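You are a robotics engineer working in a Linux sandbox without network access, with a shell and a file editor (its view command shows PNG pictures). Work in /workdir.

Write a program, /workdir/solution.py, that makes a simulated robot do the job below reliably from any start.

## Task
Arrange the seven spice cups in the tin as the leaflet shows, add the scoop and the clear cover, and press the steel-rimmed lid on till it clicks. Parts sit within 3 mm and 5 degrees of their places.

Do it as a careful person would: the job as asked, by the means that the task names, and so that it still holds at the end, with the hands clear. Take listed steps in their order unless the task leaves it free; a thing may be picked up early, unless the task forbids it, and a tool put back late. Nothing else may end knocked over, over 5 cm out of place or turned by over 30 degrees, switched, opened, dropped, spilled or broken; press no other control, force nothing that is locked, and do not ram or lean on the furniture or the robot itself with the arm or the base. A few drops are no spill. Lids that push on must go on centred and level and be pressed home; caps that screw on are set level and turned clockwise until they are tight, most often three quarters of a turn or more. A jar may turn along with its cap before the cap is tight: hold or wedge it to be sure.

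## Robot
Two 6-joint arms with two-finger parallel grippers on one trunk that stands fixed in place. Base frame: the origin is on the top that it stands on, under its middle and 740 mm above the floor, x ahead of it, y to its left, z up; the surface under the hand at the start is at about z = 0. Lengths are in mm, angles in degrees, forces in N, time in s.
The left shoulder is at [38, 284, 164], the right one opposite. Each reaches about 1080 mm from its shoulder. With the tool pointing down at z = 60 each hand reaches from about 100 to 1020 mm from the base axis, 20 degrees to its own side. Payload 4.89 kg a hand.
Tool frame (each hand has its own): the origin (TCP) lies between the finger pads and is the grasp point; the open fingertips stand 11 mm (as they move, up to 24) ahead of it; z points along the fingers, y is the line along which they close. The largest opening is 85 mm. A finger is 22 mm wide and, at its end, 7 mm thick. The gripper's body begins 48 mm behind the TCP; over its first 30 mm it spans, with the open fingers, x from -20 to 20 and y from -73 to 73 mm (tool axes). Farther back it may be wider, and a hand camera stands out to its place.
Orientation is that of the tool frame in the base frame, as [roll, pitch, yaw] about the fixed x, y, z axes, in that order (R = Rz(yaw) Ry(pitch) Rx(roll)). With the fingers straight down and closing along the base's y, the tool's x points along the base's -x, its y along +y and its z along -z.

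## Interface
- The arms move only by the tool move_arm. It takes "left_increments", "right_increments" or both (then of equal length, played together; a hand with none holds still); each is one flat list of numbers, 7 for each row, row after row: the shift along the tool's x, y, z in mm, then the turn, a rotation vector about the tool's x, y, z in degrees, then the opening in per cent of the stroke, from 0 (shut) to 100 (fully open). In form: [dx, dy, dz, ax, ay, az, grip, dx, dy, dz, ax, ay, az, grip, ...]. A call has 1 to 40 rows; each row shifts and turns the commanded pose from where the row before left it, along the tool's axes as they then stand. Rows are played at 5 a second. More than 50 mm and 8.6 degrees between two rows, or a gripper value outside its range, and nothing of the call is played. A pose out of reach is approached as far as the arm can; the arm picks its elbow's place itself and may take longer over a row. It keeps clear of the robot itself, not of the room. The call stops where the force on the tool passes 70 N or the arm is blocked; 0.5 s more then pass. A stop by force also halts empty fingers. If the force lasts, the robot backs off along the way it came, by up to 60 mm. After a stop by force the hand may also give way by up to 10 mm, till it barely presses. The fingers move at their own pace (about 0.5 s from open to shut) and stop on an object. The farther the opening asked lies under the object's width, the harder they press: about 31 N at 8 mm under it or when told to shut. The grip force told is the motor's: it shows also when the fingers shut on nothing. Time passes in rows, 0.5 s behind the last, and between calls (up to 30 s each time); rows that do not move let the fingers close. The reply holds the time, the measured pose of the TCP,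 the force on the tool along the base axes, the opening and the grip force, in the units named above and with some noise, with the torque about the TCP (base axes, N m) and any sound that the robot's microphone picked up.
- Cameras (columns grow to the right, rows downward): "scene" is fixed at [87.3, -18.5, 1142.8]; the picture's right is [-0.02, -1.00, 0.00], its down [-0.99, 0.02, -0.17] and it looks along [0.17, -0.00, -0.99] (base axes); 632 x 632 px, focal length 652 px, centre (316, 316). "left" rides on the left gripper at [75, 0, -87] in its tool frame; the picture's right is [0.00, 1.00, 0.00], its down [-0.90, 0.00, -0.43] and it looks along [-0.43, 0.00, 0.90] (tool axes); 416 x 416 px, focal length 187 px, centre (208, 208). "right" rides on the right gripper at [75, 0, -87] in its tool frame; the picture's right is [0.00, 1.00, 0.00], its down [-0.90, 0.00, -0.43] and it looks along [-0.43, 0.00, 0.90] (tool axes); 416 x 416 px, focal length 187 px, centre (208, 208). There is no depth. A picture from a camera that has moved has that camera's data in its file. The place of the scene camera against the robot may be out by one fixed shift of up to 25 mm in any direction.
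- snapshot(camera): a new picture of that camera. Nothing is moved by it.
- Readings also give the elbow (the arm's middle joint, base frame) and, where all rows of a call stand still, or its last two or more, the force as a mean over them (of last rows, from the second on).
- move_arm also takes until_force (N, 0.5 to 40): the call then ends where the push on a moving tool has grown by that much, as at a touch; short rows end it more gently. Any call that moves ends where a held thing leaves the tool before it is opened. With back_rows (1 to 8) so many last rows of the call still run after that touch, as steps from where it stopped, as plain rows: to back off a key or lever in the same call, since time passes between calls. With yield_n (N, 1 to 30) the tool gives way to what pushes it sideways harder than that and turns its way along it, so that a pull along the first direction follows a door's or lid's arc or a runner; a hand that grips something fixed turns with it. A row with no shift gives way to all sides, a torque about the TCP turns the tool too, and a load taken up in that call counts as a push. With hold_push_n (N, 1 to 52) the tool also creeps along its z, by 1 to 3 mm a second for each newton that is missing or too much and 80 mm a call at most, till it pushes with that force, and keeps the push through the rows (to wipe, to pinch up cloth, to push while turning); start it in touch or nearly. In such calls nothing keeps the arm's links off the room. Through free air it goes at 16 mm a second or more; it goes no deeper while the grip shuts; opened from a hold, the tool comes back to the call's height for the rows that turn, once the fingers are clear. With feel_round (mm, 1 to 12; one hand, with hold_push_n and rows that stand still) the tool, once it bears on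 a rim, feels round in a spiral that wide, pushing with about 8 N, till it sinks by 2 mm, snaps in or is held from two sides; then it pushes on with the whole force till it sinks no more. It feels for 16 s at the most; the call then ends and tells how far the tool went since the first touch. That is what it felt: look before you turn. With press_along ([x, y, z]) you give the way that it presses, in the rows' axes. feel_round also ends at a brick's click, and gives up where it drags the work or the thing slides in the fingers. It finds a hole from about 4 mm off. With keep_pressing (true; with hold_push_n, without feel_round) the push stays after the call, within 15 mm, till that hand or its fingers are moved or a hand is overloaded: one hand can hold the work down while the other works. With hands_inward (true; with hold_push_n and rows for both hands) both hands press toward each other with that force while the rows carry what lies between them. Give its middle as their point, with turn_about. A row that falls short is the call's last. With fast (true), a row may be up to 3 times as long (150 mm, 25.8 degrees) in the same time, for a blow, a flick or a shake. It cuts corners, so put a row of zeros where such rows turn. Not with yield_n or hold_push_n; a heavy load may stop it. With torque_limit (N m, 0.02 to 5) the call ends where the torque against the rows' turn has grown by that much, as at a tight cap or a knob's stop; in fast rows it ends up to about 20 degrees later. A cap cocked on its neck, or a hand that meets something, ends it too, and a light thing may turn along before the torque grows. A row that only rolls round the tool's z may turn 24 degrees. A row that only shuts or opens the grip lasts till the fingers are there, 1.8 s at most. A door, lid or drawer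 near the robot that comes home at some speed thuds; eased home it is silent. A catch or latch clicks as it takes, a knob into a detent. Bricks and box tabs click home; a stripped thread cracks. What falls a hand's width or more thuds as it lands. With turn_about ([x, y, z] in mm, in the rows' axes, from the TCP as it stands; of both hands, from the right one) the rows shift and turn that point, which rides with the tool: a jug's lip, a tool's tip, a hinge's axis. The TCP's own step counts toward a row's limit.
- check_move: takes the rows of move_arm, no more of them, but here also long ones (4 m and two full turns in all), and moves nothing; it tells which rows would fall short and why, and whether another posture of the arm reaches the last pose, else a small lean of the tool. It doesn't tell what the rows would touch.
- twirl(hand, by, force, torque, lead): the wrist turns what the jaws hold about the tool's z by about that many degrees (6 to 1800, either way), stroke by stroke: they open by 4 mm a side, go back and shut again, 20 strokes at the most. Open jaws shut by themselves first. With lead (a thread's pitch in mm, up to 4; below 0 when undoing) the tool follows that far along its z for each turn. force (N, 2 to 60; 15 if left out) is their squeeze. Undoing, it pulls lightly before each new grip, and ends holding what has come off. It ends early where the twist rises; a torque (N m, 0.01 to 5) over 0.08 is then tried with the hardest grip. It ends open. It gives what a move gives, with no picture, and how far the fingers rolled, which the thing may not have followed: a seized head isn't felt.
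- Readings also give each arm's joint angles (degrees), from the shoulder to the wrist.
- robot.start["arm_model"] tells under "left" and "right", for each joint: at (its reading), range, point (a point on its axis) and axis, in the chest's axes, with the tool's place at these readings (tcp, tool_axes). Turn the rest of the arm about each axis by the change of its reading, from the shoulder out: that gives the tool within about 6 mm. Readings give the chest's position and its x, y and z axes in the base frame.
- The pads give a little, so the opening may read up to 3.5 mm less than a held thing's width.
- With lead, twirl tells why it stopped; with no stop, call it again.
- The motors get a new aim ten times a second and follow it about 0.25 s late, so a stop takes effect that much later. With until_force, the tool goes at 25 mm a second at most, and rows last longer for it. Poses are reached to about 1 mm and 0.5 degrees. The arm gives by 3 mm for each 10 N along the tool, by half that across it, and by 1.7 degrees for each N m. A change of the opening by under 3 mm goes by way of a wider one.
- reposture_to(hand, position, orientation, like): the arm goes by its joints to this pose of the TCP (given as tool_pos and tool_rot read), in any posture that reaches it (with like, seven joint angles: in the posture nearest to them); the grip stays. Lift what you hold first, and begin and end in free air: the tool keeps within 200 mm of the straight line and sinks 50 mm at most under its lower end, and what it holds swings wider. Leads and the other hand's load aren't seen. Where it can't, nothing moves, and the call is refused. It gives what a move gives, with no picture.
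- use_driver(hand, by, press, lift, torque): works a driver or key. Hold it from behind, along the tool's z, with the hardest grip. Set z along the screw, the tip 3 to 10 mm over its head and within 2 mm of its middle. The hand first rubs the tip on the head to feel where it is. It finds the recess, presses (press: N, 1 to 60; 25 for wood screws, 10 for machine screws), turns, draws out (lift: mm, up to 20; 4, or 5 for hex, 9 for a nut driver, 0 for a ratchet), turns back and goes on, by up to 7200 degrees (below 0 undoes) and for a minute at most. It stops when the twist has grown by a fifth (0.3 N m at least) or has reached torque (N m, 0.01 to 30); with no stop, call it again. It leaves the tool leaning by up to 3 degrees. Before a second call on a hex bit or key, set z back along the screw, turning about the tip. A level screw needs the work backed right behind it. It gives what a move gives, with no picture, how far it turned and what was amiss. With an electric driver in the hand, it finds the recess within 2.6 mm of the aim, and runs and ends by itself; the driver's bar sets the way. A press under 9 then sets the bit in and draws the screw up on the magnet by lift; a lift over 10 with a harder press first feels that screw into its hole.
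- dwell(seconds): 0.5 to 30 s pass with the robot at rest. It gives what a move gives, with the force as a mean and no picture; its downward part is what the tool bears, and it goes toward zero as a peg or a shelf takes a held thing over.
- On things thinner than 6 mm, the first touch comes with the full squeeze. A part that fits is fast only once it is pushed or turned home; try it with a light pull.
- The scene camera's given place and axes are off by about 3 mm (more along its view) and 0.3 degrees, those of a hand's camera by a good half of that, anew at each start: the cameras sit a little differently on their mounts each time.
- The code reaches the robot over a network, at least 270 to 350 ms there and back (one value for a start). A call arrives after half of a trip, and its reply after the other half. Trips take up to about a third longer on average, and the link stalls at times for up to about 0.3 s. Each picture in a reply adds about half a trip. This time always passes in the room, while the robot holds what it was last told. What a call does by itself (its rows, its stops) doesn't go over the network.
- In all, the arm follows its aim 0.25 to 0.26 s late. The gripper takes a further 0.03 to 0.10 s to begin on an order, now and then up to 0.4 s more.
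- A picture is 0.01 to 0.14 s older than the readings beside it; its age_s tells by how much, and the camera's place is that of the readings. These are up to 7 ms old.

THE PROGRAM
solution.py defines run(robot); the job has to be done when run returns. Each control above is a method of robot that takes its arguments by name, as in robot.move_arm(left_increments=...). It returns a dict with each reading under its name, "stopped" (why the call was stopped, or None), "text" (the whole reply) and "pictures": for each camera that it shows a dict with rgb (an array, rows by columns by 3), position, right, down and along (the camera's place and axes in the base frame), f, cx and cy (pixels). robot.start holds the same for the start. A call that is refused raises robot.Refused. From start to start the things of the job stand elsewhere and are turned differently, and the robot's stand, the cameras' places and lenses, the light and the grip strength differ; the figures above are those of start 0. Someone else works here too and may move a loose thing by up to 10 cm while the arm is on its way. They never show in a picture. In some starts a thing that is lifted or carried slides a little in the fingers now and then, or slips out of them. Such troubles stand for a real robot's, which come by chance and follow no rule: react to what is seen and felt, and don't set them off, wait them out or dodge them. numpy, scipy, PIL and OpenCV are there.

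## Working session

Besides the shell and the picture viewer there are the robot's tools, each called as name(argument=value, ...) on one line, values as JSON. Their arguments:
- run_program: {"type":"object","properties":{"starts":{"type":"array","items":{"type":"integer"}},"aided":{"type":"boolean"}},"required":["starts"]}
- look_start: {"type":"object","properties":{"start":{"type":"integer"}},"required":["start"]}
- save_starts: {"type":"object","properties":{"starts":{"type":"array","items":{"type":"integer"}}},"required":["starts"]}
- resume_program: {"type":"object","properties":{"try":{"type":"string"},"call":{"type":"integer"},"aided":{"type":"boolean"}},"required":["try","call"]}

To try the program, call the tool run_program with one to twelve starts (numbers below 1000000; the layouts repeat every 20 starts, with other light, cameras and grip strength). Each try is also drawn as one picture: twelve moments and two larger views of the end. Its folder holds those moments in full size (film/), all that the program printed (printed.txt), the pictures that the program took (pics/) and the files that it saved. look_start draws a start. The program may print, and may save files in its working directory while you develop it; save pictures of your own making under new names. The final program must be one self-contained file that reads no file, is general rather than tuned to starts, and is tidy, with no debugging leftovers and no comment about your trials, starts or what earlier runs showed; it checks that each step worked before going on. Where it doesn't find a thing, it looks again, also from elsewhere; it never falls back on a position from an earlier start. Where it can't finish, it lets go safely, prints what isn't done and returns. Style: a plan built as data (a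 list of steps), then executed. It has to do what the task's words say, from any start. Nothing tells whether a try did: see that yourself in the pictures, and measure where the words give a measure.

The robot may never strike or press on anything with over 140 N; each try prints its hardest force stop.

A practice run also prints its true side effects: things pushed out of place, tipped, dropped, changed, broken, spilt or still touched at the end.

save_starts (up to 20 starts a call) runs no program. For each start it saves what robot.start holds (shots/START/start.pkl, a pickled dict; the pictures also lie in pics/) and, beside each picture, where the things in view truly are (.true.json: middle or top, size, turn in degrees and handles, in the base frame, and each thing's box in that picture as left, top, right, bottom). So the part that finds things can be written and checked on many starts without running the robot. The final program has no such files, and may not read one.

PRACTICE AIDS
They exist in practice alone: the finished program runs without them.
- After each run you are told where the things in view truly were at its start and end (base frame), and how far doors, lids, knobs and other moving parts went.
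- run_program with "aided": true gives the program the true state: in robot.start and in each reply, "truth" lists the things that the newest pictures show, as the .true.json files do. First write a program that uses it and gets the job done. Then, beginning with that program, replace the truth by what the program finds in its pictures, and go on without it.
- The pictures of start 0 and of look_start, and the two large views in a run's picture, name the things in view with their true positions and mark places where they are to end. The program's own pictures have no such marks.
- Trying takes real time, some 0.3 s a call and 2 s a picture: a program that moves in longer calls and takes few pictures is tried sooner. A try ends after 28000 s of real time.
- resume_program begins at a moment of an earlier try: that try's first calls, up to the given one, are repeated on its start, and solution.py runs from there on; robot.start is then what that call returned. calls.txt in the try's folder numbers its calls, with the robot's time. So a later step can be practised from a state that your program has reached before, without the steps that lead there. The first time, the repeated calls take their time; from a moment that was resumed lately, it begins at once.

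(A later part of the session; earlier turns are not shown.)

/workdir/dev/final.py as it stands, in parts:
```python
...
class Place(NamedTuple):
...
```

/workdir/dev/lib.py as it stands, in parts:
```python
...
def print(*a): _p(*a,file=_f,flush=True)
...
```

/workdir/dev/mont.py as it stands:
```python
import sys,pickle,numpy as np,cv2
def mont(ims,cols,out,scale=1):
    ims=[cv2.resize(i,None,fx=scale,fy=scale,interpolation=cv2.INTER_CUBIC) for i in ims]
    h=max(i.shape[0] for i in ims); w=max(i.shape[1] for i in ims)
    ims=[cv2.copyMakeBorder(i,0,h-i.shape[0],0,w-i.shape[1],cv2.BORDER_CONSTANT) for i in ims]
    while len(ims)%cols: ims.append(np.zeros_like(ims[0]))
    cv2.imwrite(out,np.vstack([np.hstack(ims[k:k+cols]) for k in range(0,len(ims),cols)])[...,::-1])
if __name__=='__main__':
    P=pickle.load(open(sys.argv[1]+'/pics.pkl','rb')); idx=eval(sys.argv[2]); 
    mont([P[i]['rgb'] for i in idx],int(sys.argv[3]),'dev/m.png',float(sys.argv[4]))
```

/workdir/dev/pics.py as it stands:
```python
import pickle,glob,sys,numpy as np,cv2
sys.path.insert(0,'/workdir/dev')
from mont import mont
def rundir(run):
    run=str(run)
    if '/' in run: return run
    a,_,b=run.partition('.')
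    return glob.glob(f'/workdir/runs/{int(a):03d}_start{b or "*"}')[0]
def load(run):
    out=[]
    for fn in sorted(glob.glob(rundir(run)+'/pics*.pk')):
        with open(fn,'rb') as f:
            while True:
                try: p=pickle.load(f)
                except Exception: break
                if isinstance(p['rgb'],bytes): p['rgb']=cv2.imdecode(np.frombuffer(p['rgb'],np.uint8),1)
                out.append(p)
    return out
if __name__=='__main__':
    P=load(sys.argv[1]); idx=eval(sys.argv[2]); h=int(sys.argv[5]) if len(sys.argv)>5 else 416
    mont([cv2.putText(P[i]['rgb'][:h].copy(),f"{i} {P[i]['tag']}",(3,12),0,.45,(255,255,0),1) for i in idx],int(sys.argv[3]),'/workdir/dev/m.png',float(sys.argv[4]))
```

```bash
cd /workdir/runs; cat > ../dev/ev.sh <<'E'
#!/bin/bash
# events after drops
grep -E "^(DROP|ASIDE|SETBACK|    askew|  choice|    T |  cannot)" /workdir/runs/$1/log.txt | awk '/^DROP/{p=1} p' | sed 's/Place(foot=array(//; s/, heading=np.float64//; s/up=array//' | cut -c1-${2:-150}
E
chmod +x ../dev/ev.sh; for s in 1 3; do echo == $s; ../dev/ev.sh 027_start$s | grep -vE "^    T|choice|no longer"; done; echo; ../dev/ev.sh 027_start5 | grep -vE "no longer" | head -34;  ../dev/ev.sh 027_start8 | grep -vE "no longer" | awk '/DROP must/{p=1} p' | head -24
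```

```text
== 1
DROP fennel 24
DROP turmeric 103
    askew 7 170.0 score 0.56 tilt 36 -9 [314.2   9.2  61.3] | turmeric cup [-0.7  0.3  0.4] 34 28s
    askew 11 30.0 score 0.56 tilt 36 -8 [314.6   8.4  61.1] | turmeric cup [-0.2 -0.2  0.1] 34 16s
ASIDE turmeric [314.6,   8.4,  61.1]), heading=-77.52531132624415, ([ 0.6, -0.1,  0.8]))
DROP scoop 88
ASIDE scoop [385.1,  10.2,  28.1])(270.0), ([0., 0., 1.]))
DROP lid 81
    askew 7 170.0 score 0.58 tilt 25 -109 [ 345.5 -119.    43.3] | steel-rimmed lid [-1.1 -0.6 -0.5] 25 25s
    askew 11 30.0 score 0.58 tilt 25 -109 [ 345.5 -118.5   43.3] | steel-rimmed lid [-1.1 -0.1 -0.5] 25 16s
ASIDE lid [ 345.6, -119.1,   43.9]), heading=147.9857259766117, ([-0.1, -0.4,  0.9]))
== 3
DROP salt 31
DROP cumin 98
    askew 6 170.0 score 0.48 tilt 4 -92 [422.4 123.4  12.8] | cumin cup [0.4 0.  0.7] 8 26s
    askew 9 30.0 score 0.48 tilt 7 -82 [422.6 123.7  13.5] | cumin cup [ 0.9 -0.7  1.4] 8 14s
DROP mustard seed 70
ASIDE mustard seed [471.5,  33.6,  45.4]), heading=0.0, ([0., 0., 1.]))
DROP turmeric 101
ASIDE turmeric [381.1,  -2.7,  46.3]), heading=0.0, ([0., 0., 1.]))
DROP scoop 169
SETBACK the fingers met something on the way down
SETBACK the fingers met something on the way down
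SETBACK the fingers met something on the way down
SETBACK the fingers met something on the way down
SETBACK the fingers met something on the way down
SETBACK the fingers met something on the way down

DROP cumin 113
    T cumin cup [369.0, 168.0, 32.0] 36.0 27
    askew 7 170.0 score 0.51 tilt 26 -89 [367.9 175.8  12.5] | cumin cup [-1.  -1.5 -0.7] 27 37s
    askew 11 30.0 score 0.50 tilt 26 -89 [368.2 176.2  13.4] | cumin cup [-0.6 -1.1  0.2] 27 17s
ASIDE cumin [368.2, 176.2,  13.4]), heading=-49.89966923082631, ([ 0. , -0.4,  0.9]))
  choice left [  0.  180.  -15.  -88.9 120. ]
    T cumin cup [452.0, 224.0, 25.0] -113.0 0
  choice left [ 26.4 -90.    0.   80.   50. ]
    T cumin cup [324.0, 70.0, 107.0] -145.0 0
    T cumin cup [324.0, 71.0, 25.0] -145.0 0
  choice right [ 26.4  90.    0.  260.  -10. ]
    T fennel cup [376.0, 101.0, 108.0] 176.0 1
    T fennel cup [376.0, 102.0, 25.0] 176.0 0
  choice right [ 26.4  90.    0.  330.  -70. ]
    T chilli cup [427.0, 70.0, 108.0] -49.0 0
    T chilli cup [428.0, 69.0, 25.0] -49.0 0
  choice left [  26.4   90.     0.   280.  -130. ]
DROP mustard seed 110
    T mustard seed cup [517.0, 182.0, 28.0] -173.0 165
    askew 6 170.0 score 0.45 tilt 14 -19 [511.3 184.9   6.5] | mustard seed cup [-1.   1.2 -1.1] 165 26s
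    askew 8 30.0 score 0.45 tilt 15 -20 [510.9 184.7   6.4] | mustard seed cup [-1.1  0.9 -1.3] 165 12s
ASIDE mustard seed [510.9, 184.7,   6.4]), heading=-174.22023583958278, ([ 0.2, -0.1,  1. ]))
  choice left [  0. 180.   0. 250. 180.]
SETBACK the fingers met something on the way down
    askew 5 170.0 score 0.46 tilt 100 54 [557.  324.6  72. ] | mustard seed cup [ 52.2 159.3  40.4] 165 24s
    askew 7 30.0 score 0.42 tilt 106 57 [559.  325.4  73.2] | mustard seed cup [ 53.1 160.3  39.5] 165 15s
ASIDE mustard seed [559. , 325.4,  73.2]), heading=134.06180348839575, ([ 0.5,  0.8, -0.3]))
  choice left [  0.  180.  -90.   56.8 270. ]
SETBACK the fingers met something on the way down
    askew 5 170.0 score 0.46 tilt 33 147 [586.6 244.   46.8] | mustard seed cup [59.9 68.2 36.3] 165 27s
    askew 7 30.0 score 0.45 tilt 32 151 [588.3 244.1  46.1] | mustard seed cup [61.4 67.6 35.8] 165 12s
ASIDE mustard seed [588.3, 244.1,  46.1]), heading=-27.683342965041582, ([-0.5,  0.3,  0.8]))
  choice left [  0.  180.  -30.  150.9 270. ]
SETBACK the fingers met something on the way down
DROP mustard seed 91
    T mustard seed cup [461.0, -24.0, 68.0] 70.0 33
    askew 6 170.0 score 0.56 tilt 36 -65 [455.6 -13.6  49.8] | mustard seed cup [-0.1 -0.7 -1.2] 33 27s
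    askew 9 30.0 score 0.55 tilt 35 -65 [455.9 -13.9  49.8] | mustard seed cup [-0.1 -0.7 -0.9] 33 13s
ASIDE mustard seed [455.9, -13.9,  49.8]), heading=-149.66817351752232, ([ 0.2, -0.5,  0.8]))
  choice right [  0.  180.  -30.  -65.1  90. ]
SETBACK the fingers did not close on it
    T round spice tin [404.0, -51.0, 36.0] -92.0 0
    T salt cup [403.0, -52.0, 25.0] 88.0 0
    T mustard seed cup [457.0, -21.0, 68.0] 73.0 25
    T chilli cup [458.0, -23.0, 25.0] 36.0 0
    T fennel cup [402.0, 9.0, 25.0] 21.0 0
    T cumin cup [351.0, -22.0, 25.0] -3.0 0
    T sesame cup [351.0, -82.0, 25.0] 50.0 0
    askew 6 170.0 score 0.58 tilt 26 -54 [452.1 -14.3  48.3] | mustard seed cup [ 0.6 -0.7 -0.8] 25 27s
    askew 9 30.0 score 0.56 tilt 24 -56 [453.  -15.   48.6] | mustard seed cup [ 0.9 -1.2 -0.3] 25 11s
ASIDE mustard seed [453. , -15. ,  48.6]), heading=123.72459424525489, ([ 0.2, -0.3,  0.9]))
  choice right [  0.  180.  -15.  -55.9 300. ]
    T round spice tin [421.0, -51.0, 36.0] -96.0 0
    T salt cup [420.0, -52.0, 25.0] 82.0 0
    T mustard seed cup [449.0, 212.0, 25.0] 67.0 0
    T chilli cup [478.0, -30.0, 25.0] 21.0 0
    T fennel cup [425.0, 9.0, 25.0] 14.0 0
    T cumin cup [370.0, -18.0, 25.0] -10.0 0
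```

```bash
cd /workdir/runs; grep -A11 "^ASIDE mustard" 027_start8/log.txt | grep -E "^  m|SETB" | cut -c1-125 | sed 's/{.until_force.: /{/'; grep -A12 "^ASIDE turmeric" 027_start1/log.txt | grep -E "^  m|SETB|choice" | cut -c1-125 | sed 's/{.until_force.: /{/'; cd ../dev; python3 - <<'E'
from pics import *
P=load('27.8'); idx=[i for i,p in enumerate(P) if 'seek_askew' in p['tag']]; print(idx)
Q=load('27.3'); j=[i for i,p in enumerate(Q) if p['tag'].startswith('approach') and 'scoop' in p['tag']]
R=load('27.5'); k=[i for i,p in enumerate(R) if 'seek_askew' in p['tag'] and 'must' in p['tag']]
mont([P[idx[0]]['rgb'][:300],P[idx[1]]['rgb'][:300],P[idx[2]]['rgb'][:300],Q[j[-1]]['rgb'][:300],R[k[0]]['rgb'][:300],R[k[1]]['rgb'][:300]],3,'m.png',1)
E
```

```text
  m 663.3 r 8  [461.8 -27.3 176.9] -244.6 w 69.7 F [0.2, 0.2, -0.5] 
  m 664.3 r 1 {4.0} [463.2 -29.1 176.8] -244.6 w 69.7 F [0.0, 0.7, 0.5] 
  m 669.4 r 21 {4.0} [462.4 -28.  115.2] -244.6 w 69.7 F [0.1, 0.7, 0.7] 
  m 672.8 r 12 {4.0} [462.1 -27.7  81.8] -244.6 w 69.7 F [0.6, -0.1, -0.6] stopped in row 12 (right hand): TOU
  m 679.0 r 3  [462.2 -27.9  82.8] -244.8 w 60.0 F [1.9, 1.9, 2.7] 
  m 680.6 r 3  [462.3 -27.8  81.9] -244.8 w 69.8 F [-0.1, 1.1, -0.4] 
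SETBACK the fingers did not close on it
  m 682.4 r 5  [462.1 -27.1 101.8] -244.8 w 69.8 F [0.0, 0.0, 0.7] 
  m 684.2 r 5  [461.8 -27.3 150. ] -244.8 w 69.8 F [0.7, 0.8, 0.3] 
  m 776.5 r 14  [459.  -23.7 177.9] -235.2 w 69.7 F [0.8, -0.2, -0.1] 
  m 778.0 r 3 {4.0} [462.8 -29.4 176.7] -235.3 w 69.7 F [-0.2, -0.6, 0.2] 
  m 783.0 r 21 {4.0} [462.8 -29.7 115. ] -235.3 w 69.7 F [-0.2, 0.5, 0.1] 
  m 786.2 r 12 {4.0} [459.2 -24.1  79.4] -235.3 w 69.7 F [-0.1, 0.1, -0.8] 
  m 792.4 r 3  [459.6 -24.2  80.2] -235.3 w 59.3 F [3.1, 0.3, 2.6] 
  m 794.3 r 5  [460.1 -24.7  97.9] -235.3 w 60.3 F [-0.7, -0.9, -5.8] 
  m 796.2 r 3  [460.5 -23.9 133.5] -235.3 w 57.9 F [-0.1, -0.3, 0.1] 
  m 799.7 r 12  [445.1 215.3 121.8] -239.3 w 57.9 F [0.4, 0.0, -0.9] 
  m 804.3 r 19 {4.0} [446.5 217.4  67.5] -239.3 w 57.9 F [-0.3, 1.2, -0.7] 
  m 807.4 r 13 {4.0} [446.9 216.4  40.4] -239.3 w 57.9 F [0.4, -0.1, 0.1] stopped in row 11 (right hand): TOUC
  choice right [  0.  180.  -30.   -7.8  90. ]
  m 870.8 r 8  [328.9   6.8 188.8] -187.2 w 68.9 F [-0.3, -0.6, -0.7] 
  m 872.1 r 2 {4.0} [332.6   5.5 187.8] -187.2 w 68.9 F [-0.1, 1.0, 0.2] 
  m 877.3 r 21 {4.0} [332.5   5.4 126.4] -187.2 w 68.9 F [-0.4, 0.2, -0.4] 
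  m 880.8 r 13 {4.0} [328.9   6.6  88.9] -187.2 w 68.6 F [-0.1, 0.1, 0.2] 
  m 882.4 r 3  [329.    6.7  89.4] -187.2 w 58.0 F [-1.1, 0.3, 0.4] 
  m 884.3 r 5  [328.4   6.5 110.2] -187.2 w 58.0 F [0.1, -1.2, -0.7] 
  m 885.9 r 3  [329.6   6.1 137.1] -187.2 w 58.0 F [-0.5, -0.4, -0.1] 
  m 894.5 r 36  [445.7 261.8 121.3] -89.1 w 58.0 F [0.0, -0.5, -0.4] 
  m 899.1 r 19 {4.0} [447.1 259.3  67.7] -89.4 w 58.0 F [0.0, 0.3, -0.7] 
  m 902.6 r 13 {4.0} [447.7 259.6  35.6] -89.4 w 58.0 F [0.2, 0.3, 0.0] stopped in row 12 (right hand): TOUCH'
  m 904.1 r 3  [447.7 259.7  35.5] -89.4 w 58.0 F [-0.1, 1.3, -0.1] 
[71, 72, 73, 74, 75, 76, 80, 81, 82, 83, 84, 85]
```

View /workdir/dev/m.png

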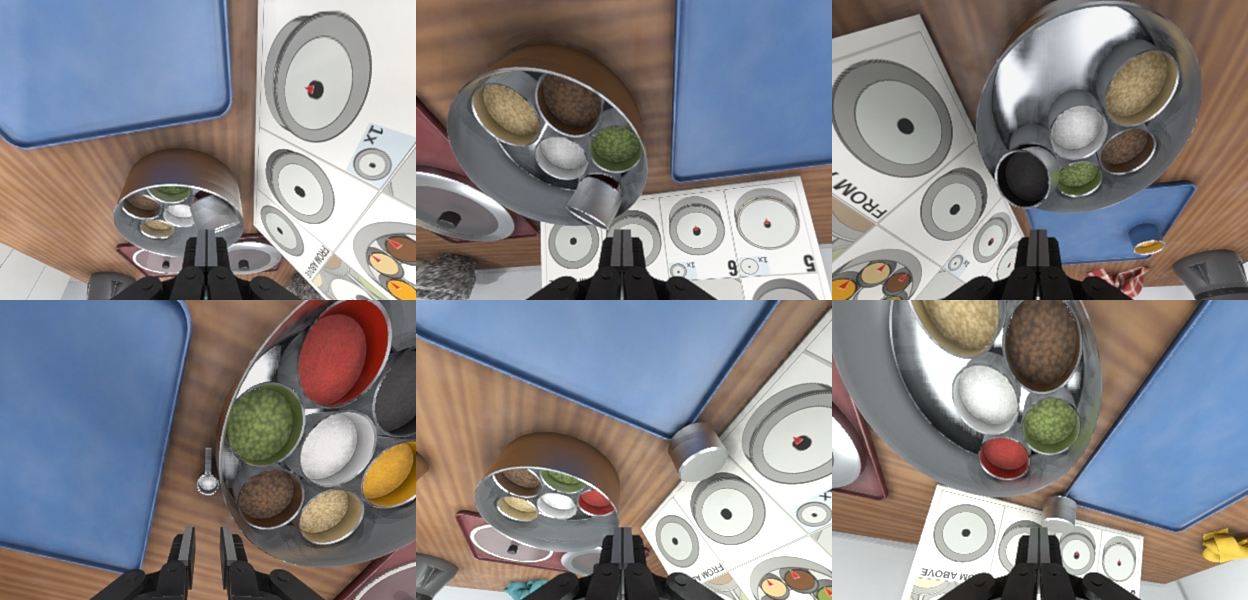

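```bash
cd /workdir/dev; wc -l src/*; cat src/a_head.py src/b_parts.py
```

```text
   45 src/a_head.py
  130 src/b_parts.py
  279 src/c_vision.py
  192 src/d_motion.py
  558 src/e_job.py
 1204 total
"""Fills the round spice tin as its leaflet shows, and closes it.

The hand cameras find the parts by their round rims and tell the spices apart by colour. Each step of PLAN
looks for its part, grips it, sets it down by touch and checks the result; a step that fails is tried again.
Lengths are in mm, angles in degrees, forces in N. Directions are measured from the base's x toward its y.
"""
from collections import Counter
from typing import Callable, NamedTuple

import cv2
import numpy as np
from scipy import ndimage
from scipy.optimize import least_squares, linear_sum_assignment
from scipy.signal import fftconvolve
from scipy.spatial.transform import Rotation


class Setback(Exception):
    """Something did not go as planned; the step may be tried again."""


def wrap(angle):
    return (angle + 180.0) % 360.0 - 180.0


def unit(angle):
    return np.stack([np.cos(np.radians(angle)), np.sin(np.radians(angle))], axis=-1)


def normed(v):
    return v / np.linalg.norm(v, axis=-1, keepdims=True)


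def bearing(v):
    return float(np.degrees(np.arctan2(v[1], v[0])))


def at(xy, z):
    return np.array([xy[0], xy[1], z], float)


def apart(a, b):
    return float(np.hypot(a[0] - b[0], a[1] - b[1]))


# ---------------------------------------------------------------- the parts
# A cue scores, along each spoke of a polar cut-out (axis 0 runs outward), how much a spot looks like a rim.

def whiteness_rise(lab, rgb):
    return ndimage.gaussian_filter1d(rgb.min(axis=2), 2.5, axis=0, order=1)


def whiteness_fall(lab, rgb):
    return -whiteness_rise(lab, rgb)


def colour_rise(lab, rgb):
    return ndimage.gaussian_filter1d(np.hypot(lab[..., 1], lab[..., 2]), 3.0, axis=0, order=1)


def bright_line(lab, rgb):
    ridge = -ndimage.gaussian_filter1d(rgb.min(axis=2), 3.75, axis=0, order=2)
    contrast = np.linalg.norm(ndimage.gaussian_filter1d(lab, 1.25, axis=0, order=1), axis=2)
    return np.sign(ridge) * np.sqrt(np.abs(ridge)) * ndimage.gaussian_filter1d(np.sqrt(contrast), 5.0, axis=0)


def any_line(lab, rgb):
    return np.abs(bright_line(lab, rgb))


class Rim(NamedTuple):
    radius: float
    height: float
    cue: Callable


class Shape(NamedTuple):
    rims: tuple         # its circles, with their heights over its foot
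    height: float
    reach: float        # radius of the room that it takes
    match: float        # least outline score that counts as a sighting
    perches: tuple      # heights at which its foot can come to rest in or on the tin
    bottom: float = 0.0     # of a hollow part: the height of what is seen inside


TIN = Shape((Rim(92.1, 71.0, colour_rise),), 72.0, 93.0, 0.45, ())
CUP = Shape((Rim(28.0, 40.6, any_line),), 42.0, 29.0, 0.40, (46.0,), 24.0)
SCOOP = Shape((Rim(10.35, 15.6, bright_line),), 16.0, 35.0, 0.50, (28.0, 46.0), 1.5)
COVER = Shape((Rim(88.3, 3.2, whiteness_fall), Rim(81.9, 3.2, whiteness_rise)), 21.0, 88.0, 0.55, (46.0, 72.0))
LID = Shape((Rim(96.2, 14.2, colour_rise), Rim(69.9, 15.8, whiteness_rise)), 38.0, 97.0, 0.45, (61.0, 72.0))

# Each spice in dim and in bright light, as log(L + 16), a / (L + 16), b / (L + 16) of its Lab colour.
SPICES = {
    "salt": ((4.40, 0.01, 0.03), (4.70, 0.00, 0.02)),
    "sesame": ((4.35, 0.04, 0.30), (4.62, 0.00, 0.29)),
    "cumin": ((3.87, 0.14, 0.26), (4.10, 0.14, 0.26)),
    "fennel": ((4.17, -0.20, 0.39), (4.40, -0.19, 0.39)),
    "chilli": ((3.98, 0.68, 0.41), (4.22, 0.68, 0.41)),
    "mustard seed": ((3.60, 0.03, 0.02), (3.92, 0.02, 0.03)),
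    "turmeric": ((4.38, 0.15, 0.69), (4.68, -0.06, 0.57)),
}
SPICE_SPREAD = np.array([0.15, 0.04, 0.05])
SHAPES = {"tin": TIN, **dict.fromkeys(SPICES, CUP), "scoop": SCOOP, "cover": COVER, "lid": LID}

HANDLE_SPAN, HANDLE_WIDTH = (13.0, 34.0), 7.0   # of the scoop, from the middle of its bowl
GROUND = 2.0                                    # between the table's top and a tray's floor
UP = np.array([0.0, 0.0, 1.0])


class Place(NamedTuple):
    foot: np.ndarray        # the middle of a part's underside; of the scoop, of its bowl
    heading: float = 0.0    # the direction of the scoop's handle
    up: np.ndarray = UP     # its axis

    @property
    def tilt(self):
        return np.degrees(np.arccos(min(1.0, self.up[2])))

    def above(self, height):
        return self.foot + height * self.up


# ---------------------------------------------------------------- the plan

class Grip(NamedTuple):
    out: float          # from the part's axis to the pinch, along the heading at which it is taken
    under: float        # from the part's top down to the pinch
    past: float         # from the pinch on to the fingertips
    opening: float      # on the way to the part
    width: float        # when it is held
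    release: float
    turns: tuple        # yaws of the hand against that heading
    leans: tuple = (0.0,)           # of the hand against the part's axis
    seating: tuple = (-7.0, 5.0)    # the lowest and the highest that it is let go at, from its place


WALL = Grip(out=26.4, under=7.0, past=7.0, opening=15.0, width=5.0, release=8.0, turns=(90.0, -90.0), seating=(-7.0, 11.0))
WALL_TOP = WALL._replace(under=5.0)
BODY = Grip(out=0.0, under=18.0, past=14.0, opening=69.0, width=57.0, release=69.0, turns=(180.0,),
            leans=(0.0, -15.0, -30.0, -45.0, -60.0, -75.0, -90.0))
# Only the thin ends of the fingers fit into a cup beside the scoop, so it is let go just over the salt.
HANDLE = Grip(out=22.0, under=1.5, past=3.0, opening=18.0, width=7.0, release=9.5, turns=(0.0, 180.0), seating=(2.5, 8.5))
BOWL = Grip(out=0.0, under=5.0, past=5.0, opening=34.0, width=21.0, release=30.0, turns=(0.0, 180.0))
BOWL_TOP = BOWL._replace(out=8.5, under=1.5, past=2.0, opening=26.0)
BOWL_FOOT = BOWL._replace(under=15.0, past=7.0, turns=(180.0,), leans=(-60.0, -75.0, -90.0))
COVER_KNOB = Grip(out=0.0, under=6.5, past=6.5, opening=40.0, width=19.5, release=35.0, turns=(0.0,),
                  leans=(0.0, 8.0, -8.0, 15.0, -15.0))
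LID_KNOB = COVER_KNOB._replace(under=7.5, opening=48.0, width=27.5, release=45.0)
ANY_WAY = tuple(range(0, 360, 30))


class Step(NamedTuple):
    part: str
    direction: float    # of its place, from the middle of the tin
    distance: float
    floor: float        # the height of its foot there
    grip: Grip
    headings: tuple     # at which it may go in; a cup's leave the outer finger a gap between the other cups
    presses: tuple = ()


PLAN = [
    Step("salt", 0.0, 0.0, 4.0, WALL, ANY_WAY),
    Step("sesame", -150.0, 60.0, 4.0, WALL, (110.0,)),
    Step("cumin", 150.0, 60.0, 4.0, WALL, (50.0,)),
    Step("fennel", 90.0, 60.0, 4.0, WALL, (-10.0,)),
    Step("chilli", 30.0, 60.0, 4.0, WALL, (-70.0,)),
    Step("mustard seed", -30.0, 60.0, 4.0, WALL, (-130.0,)),
    Step("turmeric", -90.0, 60.0, 4.0, WALL_TOP, (-13.5, -166.5)),
    Step("scoop", 90.0, 12.0, 28.0, HANDLE, (-90.0,)),
    Step("cover", 0.0, 0.0, 46.0, COVER_KNOB, ANY_WAY),
    Step("lid", 0.0, 0.0, 61.0, LID_KNOB, ANY_WAY, presses=(12.0, 17.0, 22.0, 28.0, 35.0)),
]
```

```bash
cd /workdir/dev; cat src/c_vision.py
```

```text
# ---------------------------------------------------------------- seeing

SPOKES = 120


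class View:
    """One picture of a hand camera, with the fingers masked out."""

    def __init__(self, picture, opening, mount):
        self.picture = picture
        self.rgb = picture["rgb"].astype(np.float32) / 255.0
        self.lab = cv2.cvtColor(self.rgb, cv2.COLOR_RGB2Lab)
        self.f, self.centre = picture["f"], np.array([picture["cx"], picture["cy"]]) - 0.5
        rows, cols = np.indices(self.rgb.shape[:2])
        across, down = np.abs(cols - self.centre[0]) / self.f, (rows - self.centre[1]) / self.f
        fingers = (down > 0.055) & (across < 0.067 + 0.0046 * opening + 0.35 * down)
        links = (down > 0.285) & (across < -0.12 + 0.0064 * opening + 1.5 * down)
        self.clear = np.pad(~(fingers | links)[2:-2, 2:-2], 2).astype(np.float32)
        self.remount(mount)

    def remount(self, mount):
        """Corrects the camera's given place by a shift and a turn in its own axes."""
        axes = np.array([self.picture[name] for name in ("right", "down", "along")])
        self.origin = self.picture["position"] + mount[:3] @ axes
        self.axes = Rotation.from_rotvec(mount[3:], degrees=True).as_matrix() @ axes

    def pixels(self, points):
        local = (points - self.origin) @ self.axes.T
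        return local[..., :2] / np.maximum(local[..., 2:], 1.0) * self.f + self.centre

    def sample(self, image, points):
        where = np.clip(self.pixels(points), -9.0, 9999.0).astype(np.float32)
        return cv2.remap(image, where, None, cv2.INTER_LINEAR)

    def shows(self, points):
        return self.sample(self.clear, points) > 0.99

    def edge_field(self, blur):
        """The directions of the picture's edges as doubled angles (cosine, sine), and where it is clear."""
        gy, gx = np.gradient(self.lab, axis=(0, 1))
        xx, yy, xy = (cv2.GaussianBlur(g.sum(axis=2), (0, 0), 0.7) for g in (gx * gx, gy * gy, gx * gy))
        edges = np.dstack([xx - yy, 2.0 * xy]) * (self.clear / (xx + yy + 9.0))[..., None]
        return np.dstack([cv2.GaussianBlur(edges, (0, 0), blur), self.clear])

    def trace(self, place, rim, span):
        """Pixels on a rim, sought within span of where it is expected, and their weights."""
        radii = rim.radius + np.arange(-span - 2.0, span + 2.1, 0.2)
        points = polar_grid(place, rim.height, radii, SPOKES)
        lab, rgb = (ndimage.gaussian_filter1d(self.sample(image, points), 0.7, axis=1, mode="wrap")
                    for image in (self.lab, self.rgb))
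        points, response = points[10:-10], rim.cue(lab, rgb)[10:-10]
        best, strength = response.argmax(axis=0), response.max(axis=0)
        good = self.shows(points).all(axis=0) & (best > 0) & (best < len(response) - 1) & (strength > 0)
        if not good.any():
            return np.zeros((0, 2)), np.zeros(0)
        weights = np.minimum(1.0, strength[good] / np.median(strength[good]))
        return self.pixels(points[best, np.arange(SPOKES)][good]), weights

    def misses(self, pixels, place, rim):
        """How far outside the rim the rays of these pixels pass."""
        rays = np.column_stack([(pixels - self.centre) / self.f, np.ones(len(pixels))]) @ self.axes
        to_middle = place.above(rim.height) - self.origin
        return np.linalg.norm(rays * (to_middle @ place.up / (rays @ place.up))[:, None] - to_middle, axis=1) - rim.radius


def polar_grid(place, height, radii, spokes):
    """Points on circles round a part's axis."""
    across = normed(np.cross([0.0, 1.0, 0.0], place.up))
    directions = unit(np.arange(spokes) * 360.0 / spokes) @ np.array([across, np.cross(place.up, across)])
    return place.above(height) + np.asarray(radii)[:, None, None] * directions


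class EdgeMap:
    """The directions of the edges that some views show on one level plane, as doubled complex angles."""

    def __init__(self, views, centre, half, z, pitch):
        half = np.broadcast_to(half, 2)
        x, y = np.meshgrid(*(centre[k] + np.arange(-half[k], half[k], pitch) for k in (0, 1)), indexing="ij")
        self.points, self.pitch = np.dstack([x, y, np.full_like(x, z)]), pitch
        self.edges, self.weight = np.zeros(x.shape, complex), np.zeros(x.shape)
        for view in views:
            gx, gy = np.gradient(view.sample(view.lab, self.points), axis=(0, 1))
            xx, yy, xy = (cv2.GaussianBlur(g.sum(axis=2), (0, 0), 0.8) for g in (gx * gx, gy * gy, gx * gy))
            rays = self.points - view.origin
            weight = view.shows(self.points) * (rays[..., 2] / np.linalg.norm(rays, axis=2)) ** 4
            self.edges += weight * (xx - yy + 2j * xy) / (xx + yy + (1.7 * pitch) ** 2)
            self.weight += weight

    def circles(self, shape, count):
        """The places where the rims of a shape match best, as (score, xy)."""
        normals = np.exp(2j * np.pi * np.arange(720) / 720)
        size = int(shape.rims[0].radius / self.pitch) + 2
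        kernel, share = np.zeros((2 * size + 1,) * 2, complex), np.zeros((2 * size + 1,) * 2)
        for rim in shape.rims:
            cells = tuple(np.round(part * rim.radius / self.pitch).astype(int) + size for part in (normals.real, normals.imag))
            np.add.at(kernel, cells, np.conj(normals ** 2))
            np.add.at(share, cells, 1.0)
        scores = fftconvolve(self.edges, kernel, "same").real / (fftconvolve(self.weight, share, "same") + 0.15 * share.sum())
        found = []
        for _ in range(count):
            best = np.unravel_index(scores.argmax(), scores.shape)
            found.append((scores[best], self.points[best][:2]))
            scores[np.linalg.norm(self.points - self.points[best], axis=2) < shape.rims[0].radius] = -1.0
        return found

    def handle(self, bowl):
        """How well a scoop's handle matches at this bowl, and its direction."""
        angles = np.arange(0.0, 360.0, 0.5)
        along, across = unit(angles)[:, None], unit(angles + 90.0)[:, None]
        scores = []
        for side in (-0.5, 0.5):
            edge = bowl[:2] + np.linspace(*HANDLE_SPAN, 30)[:, None] * along + side * HANDLE_WIDTH * across
            cells = np.moveaxis(edge - self.points[0, 0, :2], 2, 0) / self.pitch
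            edges, weight = (ndimage.map_coordinates(m, cells, order=1).mean(axis=1) for m in (self.edges, self.weight))
            scores.append(-(edges * np.exp(-2j * np.radians(angles))).real / (weight + 0.15))
        scores = ndimage.gaussian_filter1d(np.mean(scores, axis=0) + np.min(scores, axis=0), 3.0, mode="wrap") / 2.0
        return scores.max(), angles[scores.argmax()]


def fit_rims(views, shape, start, askew=False):
    """Refines a part's place, if askew also its tilt and from farther off; tells what share of its rims fits."""
    def moved(shift):
        return Place(start.foot + shift[:3], start.heading, normed(start.up + at(shift[3:], 0.0)) if askew else start.up)

    def misses(shift):
        place = moved(shift)
        rims = [weights * view.misses(pixels, place, rim) for view, rim, pixels, weights in traces]
        return np.concatenate(rims + [shift * [0.005, 0.005, 0.02 if askew else 0.2, 0.5, 0.5]])

    radius, shift = shape.rims[0].radius, np.zeros(5)
    for span in [*np.sqrt(radius) * np.array([1.5, 1.0, 0.7, 0.5])] * askew + [min(3.0, radius / 5.0), 2.0, 1.5]:
        traces = [(view, rim, *view.trace(moved(shift), rim, span)) for view in views for rim in shape.rims]
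        solution = least_squares(misses, shift, loss="cauchy", f_scale=max(0.4, span / 7.0))
        shift = solution.x
    place = moved(shift)
    if shape is SCOOP:
        place = place._replace(heading=EdgeMap(views, place.foot, 40.0, place.above(shape.height)[2], 0.35).handle(place.foot)[1])
    return place, np.sum(np.abs(solution.fun[:-5]) < 0.6) / (SPOKES * len(traces))


def stands_level(views, shape, place):
    place, share = fit_rims(views, shape, place, askew=True)
    return share > 0.56 and np.radians(place.tilt) * shape.rims[0].radius < 2.3


def fit_mount(views, tin):
    """The camera's place on its hand, from views of the tin from all sides; also the least share of rim that fits."""
    rim, guess = TIN.rims[0], np.concatenate([np.zeros(6), tin.foot[:2]])

    def misses(guess):
        for view in views:
            view.remount(guess[:6])
        return [weights * view.misses(pixels, Place(at(guess[6:], 0.0)), rim) for view, (pixels, weights) in zip(views, traces)]

    for view in views:
        view.remount(guess[:6])
    for span in (8.0, 5.0, 3.0, 2.0):
        traces = [view.trace(Place(at(guess[6:], 0.0)), rim, span) for view in views]
        guess = least_squares(lambda g: np.concatenate(misses(g) + [0.5 * g[:3], 4.0 * g[3:6]]), guess,
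                              loss="cauchy", f_scale=0.5).x
        shares = [np.sum(np.abs(miss) < 0.6) / SPOKES for miss in misses(guess)]
    return guess[:6], min(shares)


def spice_misfits(views, place):
    """How unlike each spice, in spreads, the filling of a cup looks from the view most nearly over it."""
    points = polar_grid(place, CUP.height - 6.0, np.arange(2.0, 17.0, 2.0), 24)
    views = [view for view in views if view.shows(points).mean() > 0.5]
    if not views:
        return np.full(len(SPICES), 99.0)
    view = max(views, key=lambda view: normed(view.origin - place.foot) @ place.up)
    light, a, b = np.median(view.sample(view.lab, points)[view.shows(points)], axis=0) + [16.0, 0.0, 0.0]
    offsets = [np.log(light), a / light, b / light] - np.array(list(SPICES.values()))
    return np.linalg.norm(offsets / SPICE_SPREAD, axis=2).min(axis=1)


def recognise(parts, views, centre, half, floors=(GROUND,), taken=()):
    """The places of some parts of one shape that stand level within half of a centre, where no cup has taken the spot."""
    shape, candidates = SHAPES[parts[0]], []
    for floor in floors:
        z = floor + shape.rims[0].height
        edges = EdgeMap(views, centre, np.add(half, shape.reach), z, max(0.7, (views[0].origin[2] - z) / 250.0))
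        for score, xy in edges.circles(shape, {CUP: 14, SCOOP: 30}.get(shape, 1)):
            heading = 0.0
            if shape is SCOOP:
                handle, heading = edges.handle(xy)
                score = 0.6 * score + 0.4 * handle
            if score >= shape.match and all(apart(xy, foot) > CUP.reach or abs(floor - foot[2]) > 12.0 for foot in taken):
                candidates.append((score, Place(at(xy, floor), heading)))
    merits = np.zeros((len(parts), len(candidates)))
    for k, (score, place) in enumerate(candidates):
        merits[:, k] = score
        if shape is CUP:
            misfits = dict(zip(SPICES, spice_misfits(views, place)))
            limit = min([6.0] + [misfits[spice] + 2.0 for spice in SPICES if spice not in parts])
            merits[:, k] = [(score - 0.05 * misfits[part]) * (misfits[part] < limit) for part in parts]
    return {parts[row]: fit_rims(views, shape, candidates[k][1])[0]
            for row, k in zip(*linear_sum_assignment(merits, maximize=True)) if merits[row, k] > 0.0}


def outline(shape, away, over, count):
    """A part's outline in pieces, for eyes at (away, 0, over) in its axes: middles, runs, and which are in sight."""
    cos, sin = unit((np.arange(count) + 0.5) * 360.0 / count).T
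    radius, facing = shape.rims[0].radius, cos * away > shape.rims[0].radius
    circles = [(rim.radius, rim.height, facing | (over > rim.height)) for rim in shape.rims]
    pieces = []
    if shape.bottom:
        share = (shape.height - shape.bottom) / np.maximum(over - shape.bottom, 1e-3)
        at_mouth = np.hypot((1.0 - share) * radius * cos + share * away, (1.0 - share) * radius * sin)
        circles += [(radius + 0.8, 0.0, facing | (over < 0.0)), (0.94 * radius, shape.bottom, (share < 1.0) & (at_mouth < radius))]
        for side in (-radius - 0.8, radius + 0.8):
            pieces.append(line((0.1 * radius, side, 0.0), (0.1 * radius, side, shape.height), away > radius, count // 4))
    for r, z, seen in circles:
        pieces.append((np.column_stack([r * cos, r * sin, np.full(count, z)]),
                       np.column_stack([-sin, cos, np.zeros(count)]) * 2.0 * np.pi * r / count, seen.T))
    return pieces


def line(start, end, seen, count):
    points = np.linspace(start, end, 2 * count + 1)
    return points[1::2], np.diff(points[::2], axis=0), np.repeat(seen, count, axis=1).T


def outline_scores(views, fields, shape, feet, frames, count):
    """How well a part's outline matches the edges in some views, for many feet and frames (axes in columns)."""
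    total, weight = 0.0, 1.9 * shape.rims[0].radius * len(views)
    for view, field in zip(views, fields):
        foot, own = ((feet - view.origin) @ view.axes.T).astype(np.float32), (view.axes @ frames).astype(np.float32)
        up = own[..., 2]
        over = -np.sum(foot * up, axis=1, keepdims=True)
        away = np.linalg.norm(foot + over * up, axis=1, keepdims=True)
        toward = -(foot + over * up) / away
        groups = [(np.dstack([toward, np.cross(up, toward), up]), outline(shape, away, over, count))]
        if shape is SCOOP:
            groups.append((own, [line(*[(end, side * HANDLE_WIDTH, shape.height - 1.0) for end in HANDLE_SPAN],
                                      away > 0.0, count // 3) for side in (-0.5, 0.5)]))
        for axes, pieces in groups:
            middles, runs, seen = (np.concatenate(part, dtype=np.float32).T for part in zip(*pieces))
            (x, y, z), (dx, dy, dz) = np.moveaxis(foot[..., None] + axes @ middles, 1, 0), np.moveaxis(axes @ runs, 1, 0)
            x, y = x / z, y / z
            dx, dy = dx - x * dz, dy - y * dz
            edges = cv2.remap(field, (np.dstack([x, y]) * view.f + view.centre).astype(np.float32), None, cv2.INTER_LINEAR)
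            length = np.hypot(dx, dy) + 1e-3
            total += np.sum(seen * (edges[..., 0] * (dy * dy - dx * dx) - edges[..., 1] * 2.0 * dx * dy) / length, axis=1)
            weight += np.sum(seen * edges[..., 2] * length, axis=1)
    return total / weight


def recognise_askew(shape, views, centre, half, taken):
    """The place and tilt at which a part's outline matches best, and that match: random guesses, bred round the best."""
    random, radius = np.random.default_rng(len(views)), shape.rims[0].radius
    pivot = shape.height / 2.0 if shape.bottom else shape.rims[0].height
    count = int(200_000 + 30.0 * half ** 2 * (3.0 if shape is SCOOP else 1.0))
    middles = at(centre, 0.0) + random.uniform((-half, -half, 0.0), (half, half, 55.0 if shape is SCOOP else 100.0), (count, 3))
    angles = random.uniform((0.0, -0.1 if shape.bottom else 0.8, 0.0), (2.0 * np.pi, 1.0, 2.0 * np.pi), (count, 3))
    angles[:, 1] = np.arccos(angles[:, 1])
    frames = Rotation.from_euler("ZYZ", angles).as_matrix()
    for stage, spread in enumerate(min(1.0, radius / 18.0) * np.array([3.0, 2.4, 1.8, 1.2, 0.7, 0.4, 0.25])):
        turn = spread / np.clip(radius, 20.0, 70.0)
        if stage:
            jitter = random.normal(size=(10 * len(middles), 6)) * (np.arange(10 * len(middles)) % 10 > 0)[:, None]
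            middles = np.repeat(middles, 10, axis=0) + jitter[:, :3] * spread * [1.0, 1.0, 1.5]
            frames = Rotation.from_rotvec(jitter[:, 3:] * turn).as_matrix() @ np.repeat(frames, 10, axis=0)
        ups = frames[..., 2]
        free = middles[:, 2] - pivot * np.abs(ups[:, 2]) - radius * np.hypot(ups[:, 0], ups[:, 1]) > -4.0
        for foot in taken:
            free &= np.linalg.norm(middles - foot - CUP.height / 2.0 * UP, axis=1) > min(38.0, 1.4 * radius)
        middles, frames, ups = middles[free], frames[free], ups[free]
        fields = [view.edge_field(0.8 * spread) for view in views]
        pieces = (12 if stage < 2 else 24) * (1 if shape.bottom else 2)
        scores = np.concatenate([outline_scores(views, fields, shape, (middles[k:k + 4000] - pivot * ups[k:k + 4000]),
                                                frames[k:k + 4000], pieces) for k in range(0, len(middles), 4000)])
        order = np.argsort(-scores)[:50_000]
        cells = np.round(np.column_stack([middles[order] / spread, ups[order] / turn]) / 2.5)
        order = order[np.sort(np.unique(cells, axis=0, return_index=True)[1])[:int(6000 * 0.55 ** stage)]]
        middles, frames, scores = middles[order], frames[order], scores[order]
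    return Place(middles[0] - pivot * frames[0, :, 2], bearing(frames[0, :, 0]), frames[0, :, 2]), scores[0]
```

```bash
cd /workdir/dev; cat src/d_motion.py
```

```text
# ---------------------------------------------------------------- moving

STROKE = 85.0
TIP = 24.0              # from the TCP to the ends of nearly shut fingers
WRIST_OFFSET = 127.5    # of the wrist, sideways from the plane in which the arm bends
TRAVEL_Z = 150.0        # the empty hand passes over all parts at this height
BACK = 500.0            # the leaflet stands behind about this x


class Pose(NamedTuple):
    """The hand, fingers down. Its camera is on the side away from yaw, and lean tips the fingers toward yaw."""
    p: np.ndarray
    yaw: float
    lean: float = 0.0

    @property
    def rot(self):
        return Rotation.from_euler("xyz", [180.0, self.lean, 180.0 + self.yaw], degrees=True).as_matrix()

    def shifted(self, xy=(0.0, 0.0), z=0.0):
        return self._replace(p=self.p + at(xy, z))

    def backed(self, distance):
        return self._replace(p=self.p - distance * self.rot[:, 2])

    def at_least(self, z):
        return self._replace(p=at(self.p, max(self.p[2], z)))


class Arm:
    """One arm. Rows add to the commanded pose, so that is tracked in aim and aim_rot."""

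    def __init__(self, robot, side):
        self.robot, self.side, self.reply = robot, side, robot.start
        self.sign = 1.0 if side == "left" else -1.0
        self.base = np.add(robot.start["arm_model"][side]["point"][0][:2], robot.start["chest position"][:2])
        self.aim, self.aim_rot, self.opening = self.pos, self.rot, 0.0
        self.mount, self.calibrated, self.parked = np.zeros(6), False, False

    @property
    def pos(self):
        return np.array(self.reply[f"{self.side}_tool_pos"])

    @property
    def rot(self):
        return Rotation.from_euler("xyz", self.reply[f"{self.side}_tool_rot"], degrees=True).as_matrix()

    @property
    def width(self):
        return self.reply[f"{self.side}_width"]

    @property
    def pose(self):
        return Pose(self.aim, bearing(self.aim_rot[:, 1]) - 90.0, np.degrees(np.arcsin(-self.aim_rot[2, 0])))

    def look(self):
        return View(self.robot.snapshot(camera=self.side)["pictures"][self.side], self.width, self.mount)

    def relaxed_yaw(self, p):
        """The hand's yaw at a point with the last joint in the middle of its range."""
        offset = np.degrees(np.arcsin(min(1.0, WRIST_OFFSET / apart(p, self.base))))
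        return bearing(p[:2] - self.base) + self.sign * offset

    def pose_over(self, xy, z, twist):
        """A pose over a point, or as near to that as is easily reached."""
        p = at(self.base + np.clip(apart(xy, self.base), 270.0, 850.0) * unit(bearing(xy[:2] - self.base)), z)
        return Pose(p, self.relaxed_yaw(p) + twist)

    def strain(self, pose):
        """A cost for poses near the ends of the arm's ranges, or with the camera or the wrist near the leaflet."""
        wrist = pose.backed(250.0).p
        radius = apart(wrist, self.base)
        twist = abs(wrap(pose.yaw - self.relaxed_yaw(pose.p)))
        excess = [300.0 - radius, 248.0 - radius, radius - 800.0, radius - 880.0, twist - 120.0, twist - 168.0,
                  max(pose.p[0] + 100.0 * pose.rot[0, 0], wrist[0]) - BACK]
        return np.maximum(excess, 0.0) @ [2.0, 15.0, 3.0, 15.0, 1.0, 30.0, 3.0] + 0.05 * twist + 12.0 * abs(pose.lean)

    def swing(self, start, end, pieces=6):
        """Poses on an arc round the arm's base, along which the last joint stays within its range."""
        def polar(pose):
            twist = wrap(pose.yaw - self.relaxed_yaw(pose.p))
            return bearing(pose.p[:2] - self.base), apart(pose.p, self.base), pose.p[2], twist, pose.lean

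        poses = []
        for angle, radius, z, twist, lean in np.linspace(polar(start), polar(end), pieces + 1)[1:]:
            p = at(self.base + radius * unit(angle), z)
            poses.append(Pose(p, self.relaxed_yaw(p) + twist, lean))
        return poses

    def route(self, end):
        up = self.pose.at_least(TRAVEL_Z)
        return [up, *self.swing(up, end.at_least(TRAVEL_Z)), end]

    def rows(self, poses, step, turn=8.0):
        rows, p, rot = [], self.aim, self.aim_rot
        for pose in poses:
            spin = Rotation.from_matrix(rot.T @ pose.rot).as_rotvec(degrees=True)
            count = int(np.ceil(max(np.linalg.norm(pose.p - p) / step, np.linalg.norm(spin) / turn, 1e-6)))
            for _ in range(count):
                rows.append([*(rot.T @ (pose.p - p) / count), *(spin / count)])
                rot = rot @ Rotation.from_rotvec(spin / count, degrees=True).as_matrix()
            p = pose.p
        return rows

    def increments(self, rows):
        return {f"{self.side}_increments": [float(v) for row in rows for v in (*row, self.opening / STROKE * 100.0)]}

    def play(self, rows, **options):
        """Plays rows; tells whether they ran to their end."""
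        for first in range(0, len(rows), 40):
            self.reply = self.robot.move_arm(**self.increments(rows[first:first + 40]), **options)
            if self.reply["stopped"]:
                return False
        return True

    def can_follow(self, poses):
        return "fall short" not in self.robot.check_move(**self.increments(self.rows(poses, 1000.0, 120.0)))["text"]

    def follow(self, poses, step=45.0):
        for stretch in (poses, poses[-1:], poses[-1:]):
            ran = self.play(self.rows(stretch, step))
            turned = np.degrees(Rotation.from_matrix(self.rot.T @ poses[-1].rot).magnitude())
            if ran and np.linalg.norm(self.pos - poses[-1].p) < 3.5 and turned < 1.2:
                return self.arrived(poses[-1])
            setback = self.fell_short()
            if not ran:
                break
        raise setback

    def arrived(self, pose):
        """Takes a pose for the aim, trimmed by half of what the hand is off, so that errors do not add up."""
        self.aim, self.aim_rot = pose.p + 0.5 * (self.pos - pose.p), pose.rot

    def fell_short(self):
        """Takes the measured pose for the aim, and tells what stopped the hand."""
        self.aim, self.aim_rot = self.pos, self.rot
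        return Setback((self.reply["stopped"] or f"the {self.side} hand did not get where it was sent").split(";")[0])

    def travel(self, pose):
        poses = self.route(pose)
        if not self.can_follow(poses):
            raise Setback(f"the {self.side} hand has no way to {np.round(pose.p)}")
        self.follow(poses)

    def feel(self, poses, force=4.0, step=3.0):
        """Creeps through poses; tells whether the hand touched something."""
        for pose in poses:
            start = self.aim
            ran = self.play(self.rows([pose], step), until_force=force)
            if not ran and "force on the tool changed" in self.reply["stopped"]:
                way = normed(pose.p - start)
                self.aim = start + way * ((self.pos - start) @ way)
                return True
            if not ran or np.linalg.norm(self.pos - pose.p) > 4.5:
                raise self.fell_short()
            self.arrived(pose)
        return False

    def rise(self, z):
        """Straight up: slowly out from between things, then faster."""
        self.follow([self.pose.at_least(min(z, self.aim[2] + 20.0))], 4.0)
        self.follow([self.pose.at_least(z)], 12.0)

    def grip(self, opening):
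        self.opening = opening
        self.play([[0.0] * 6] * 3)

    def press(self, force):
        """Pushes straight down; tells whether a click was heard."""
        self.play([[0.0] * 6] * 6, hold_push_n=force, press_along=[float(v) for v in -self.aim_rot[2]])
        return "snap" in str(self.reply.get("heard"))

    def sweep(self, stops):
        """Swings through stops given as (direction, distance, height) from the arm's base."""
        poses = [self.pose.at_least(TRAVEL_Z + 50.0)]
        for angle, radius, z in stops:
            poses += self.swing(poses[-1], self.pose_over(self.base + radius * unit(angle), z, 0.0))
        self.follow(poses)

    def park(self):
        """Stands the arm upright, out of the other one's way."""
        if not self.parked:
            angle = bearing(self.aim[:2] - self.base)
            self.sweep([(angle, 450.0, 480.0), (angle, 300.0, 690.0), (-self.sign * 115.0, 300.0, 690.0)])
            self.parked = True

    def unpark(self):
        if self.parked:
            self.parked = False
            self.sweep([(-self.sign * 45.0, 300.0, 690.0), (-self.sign * 45.0, 450.0, 300.0)])
```

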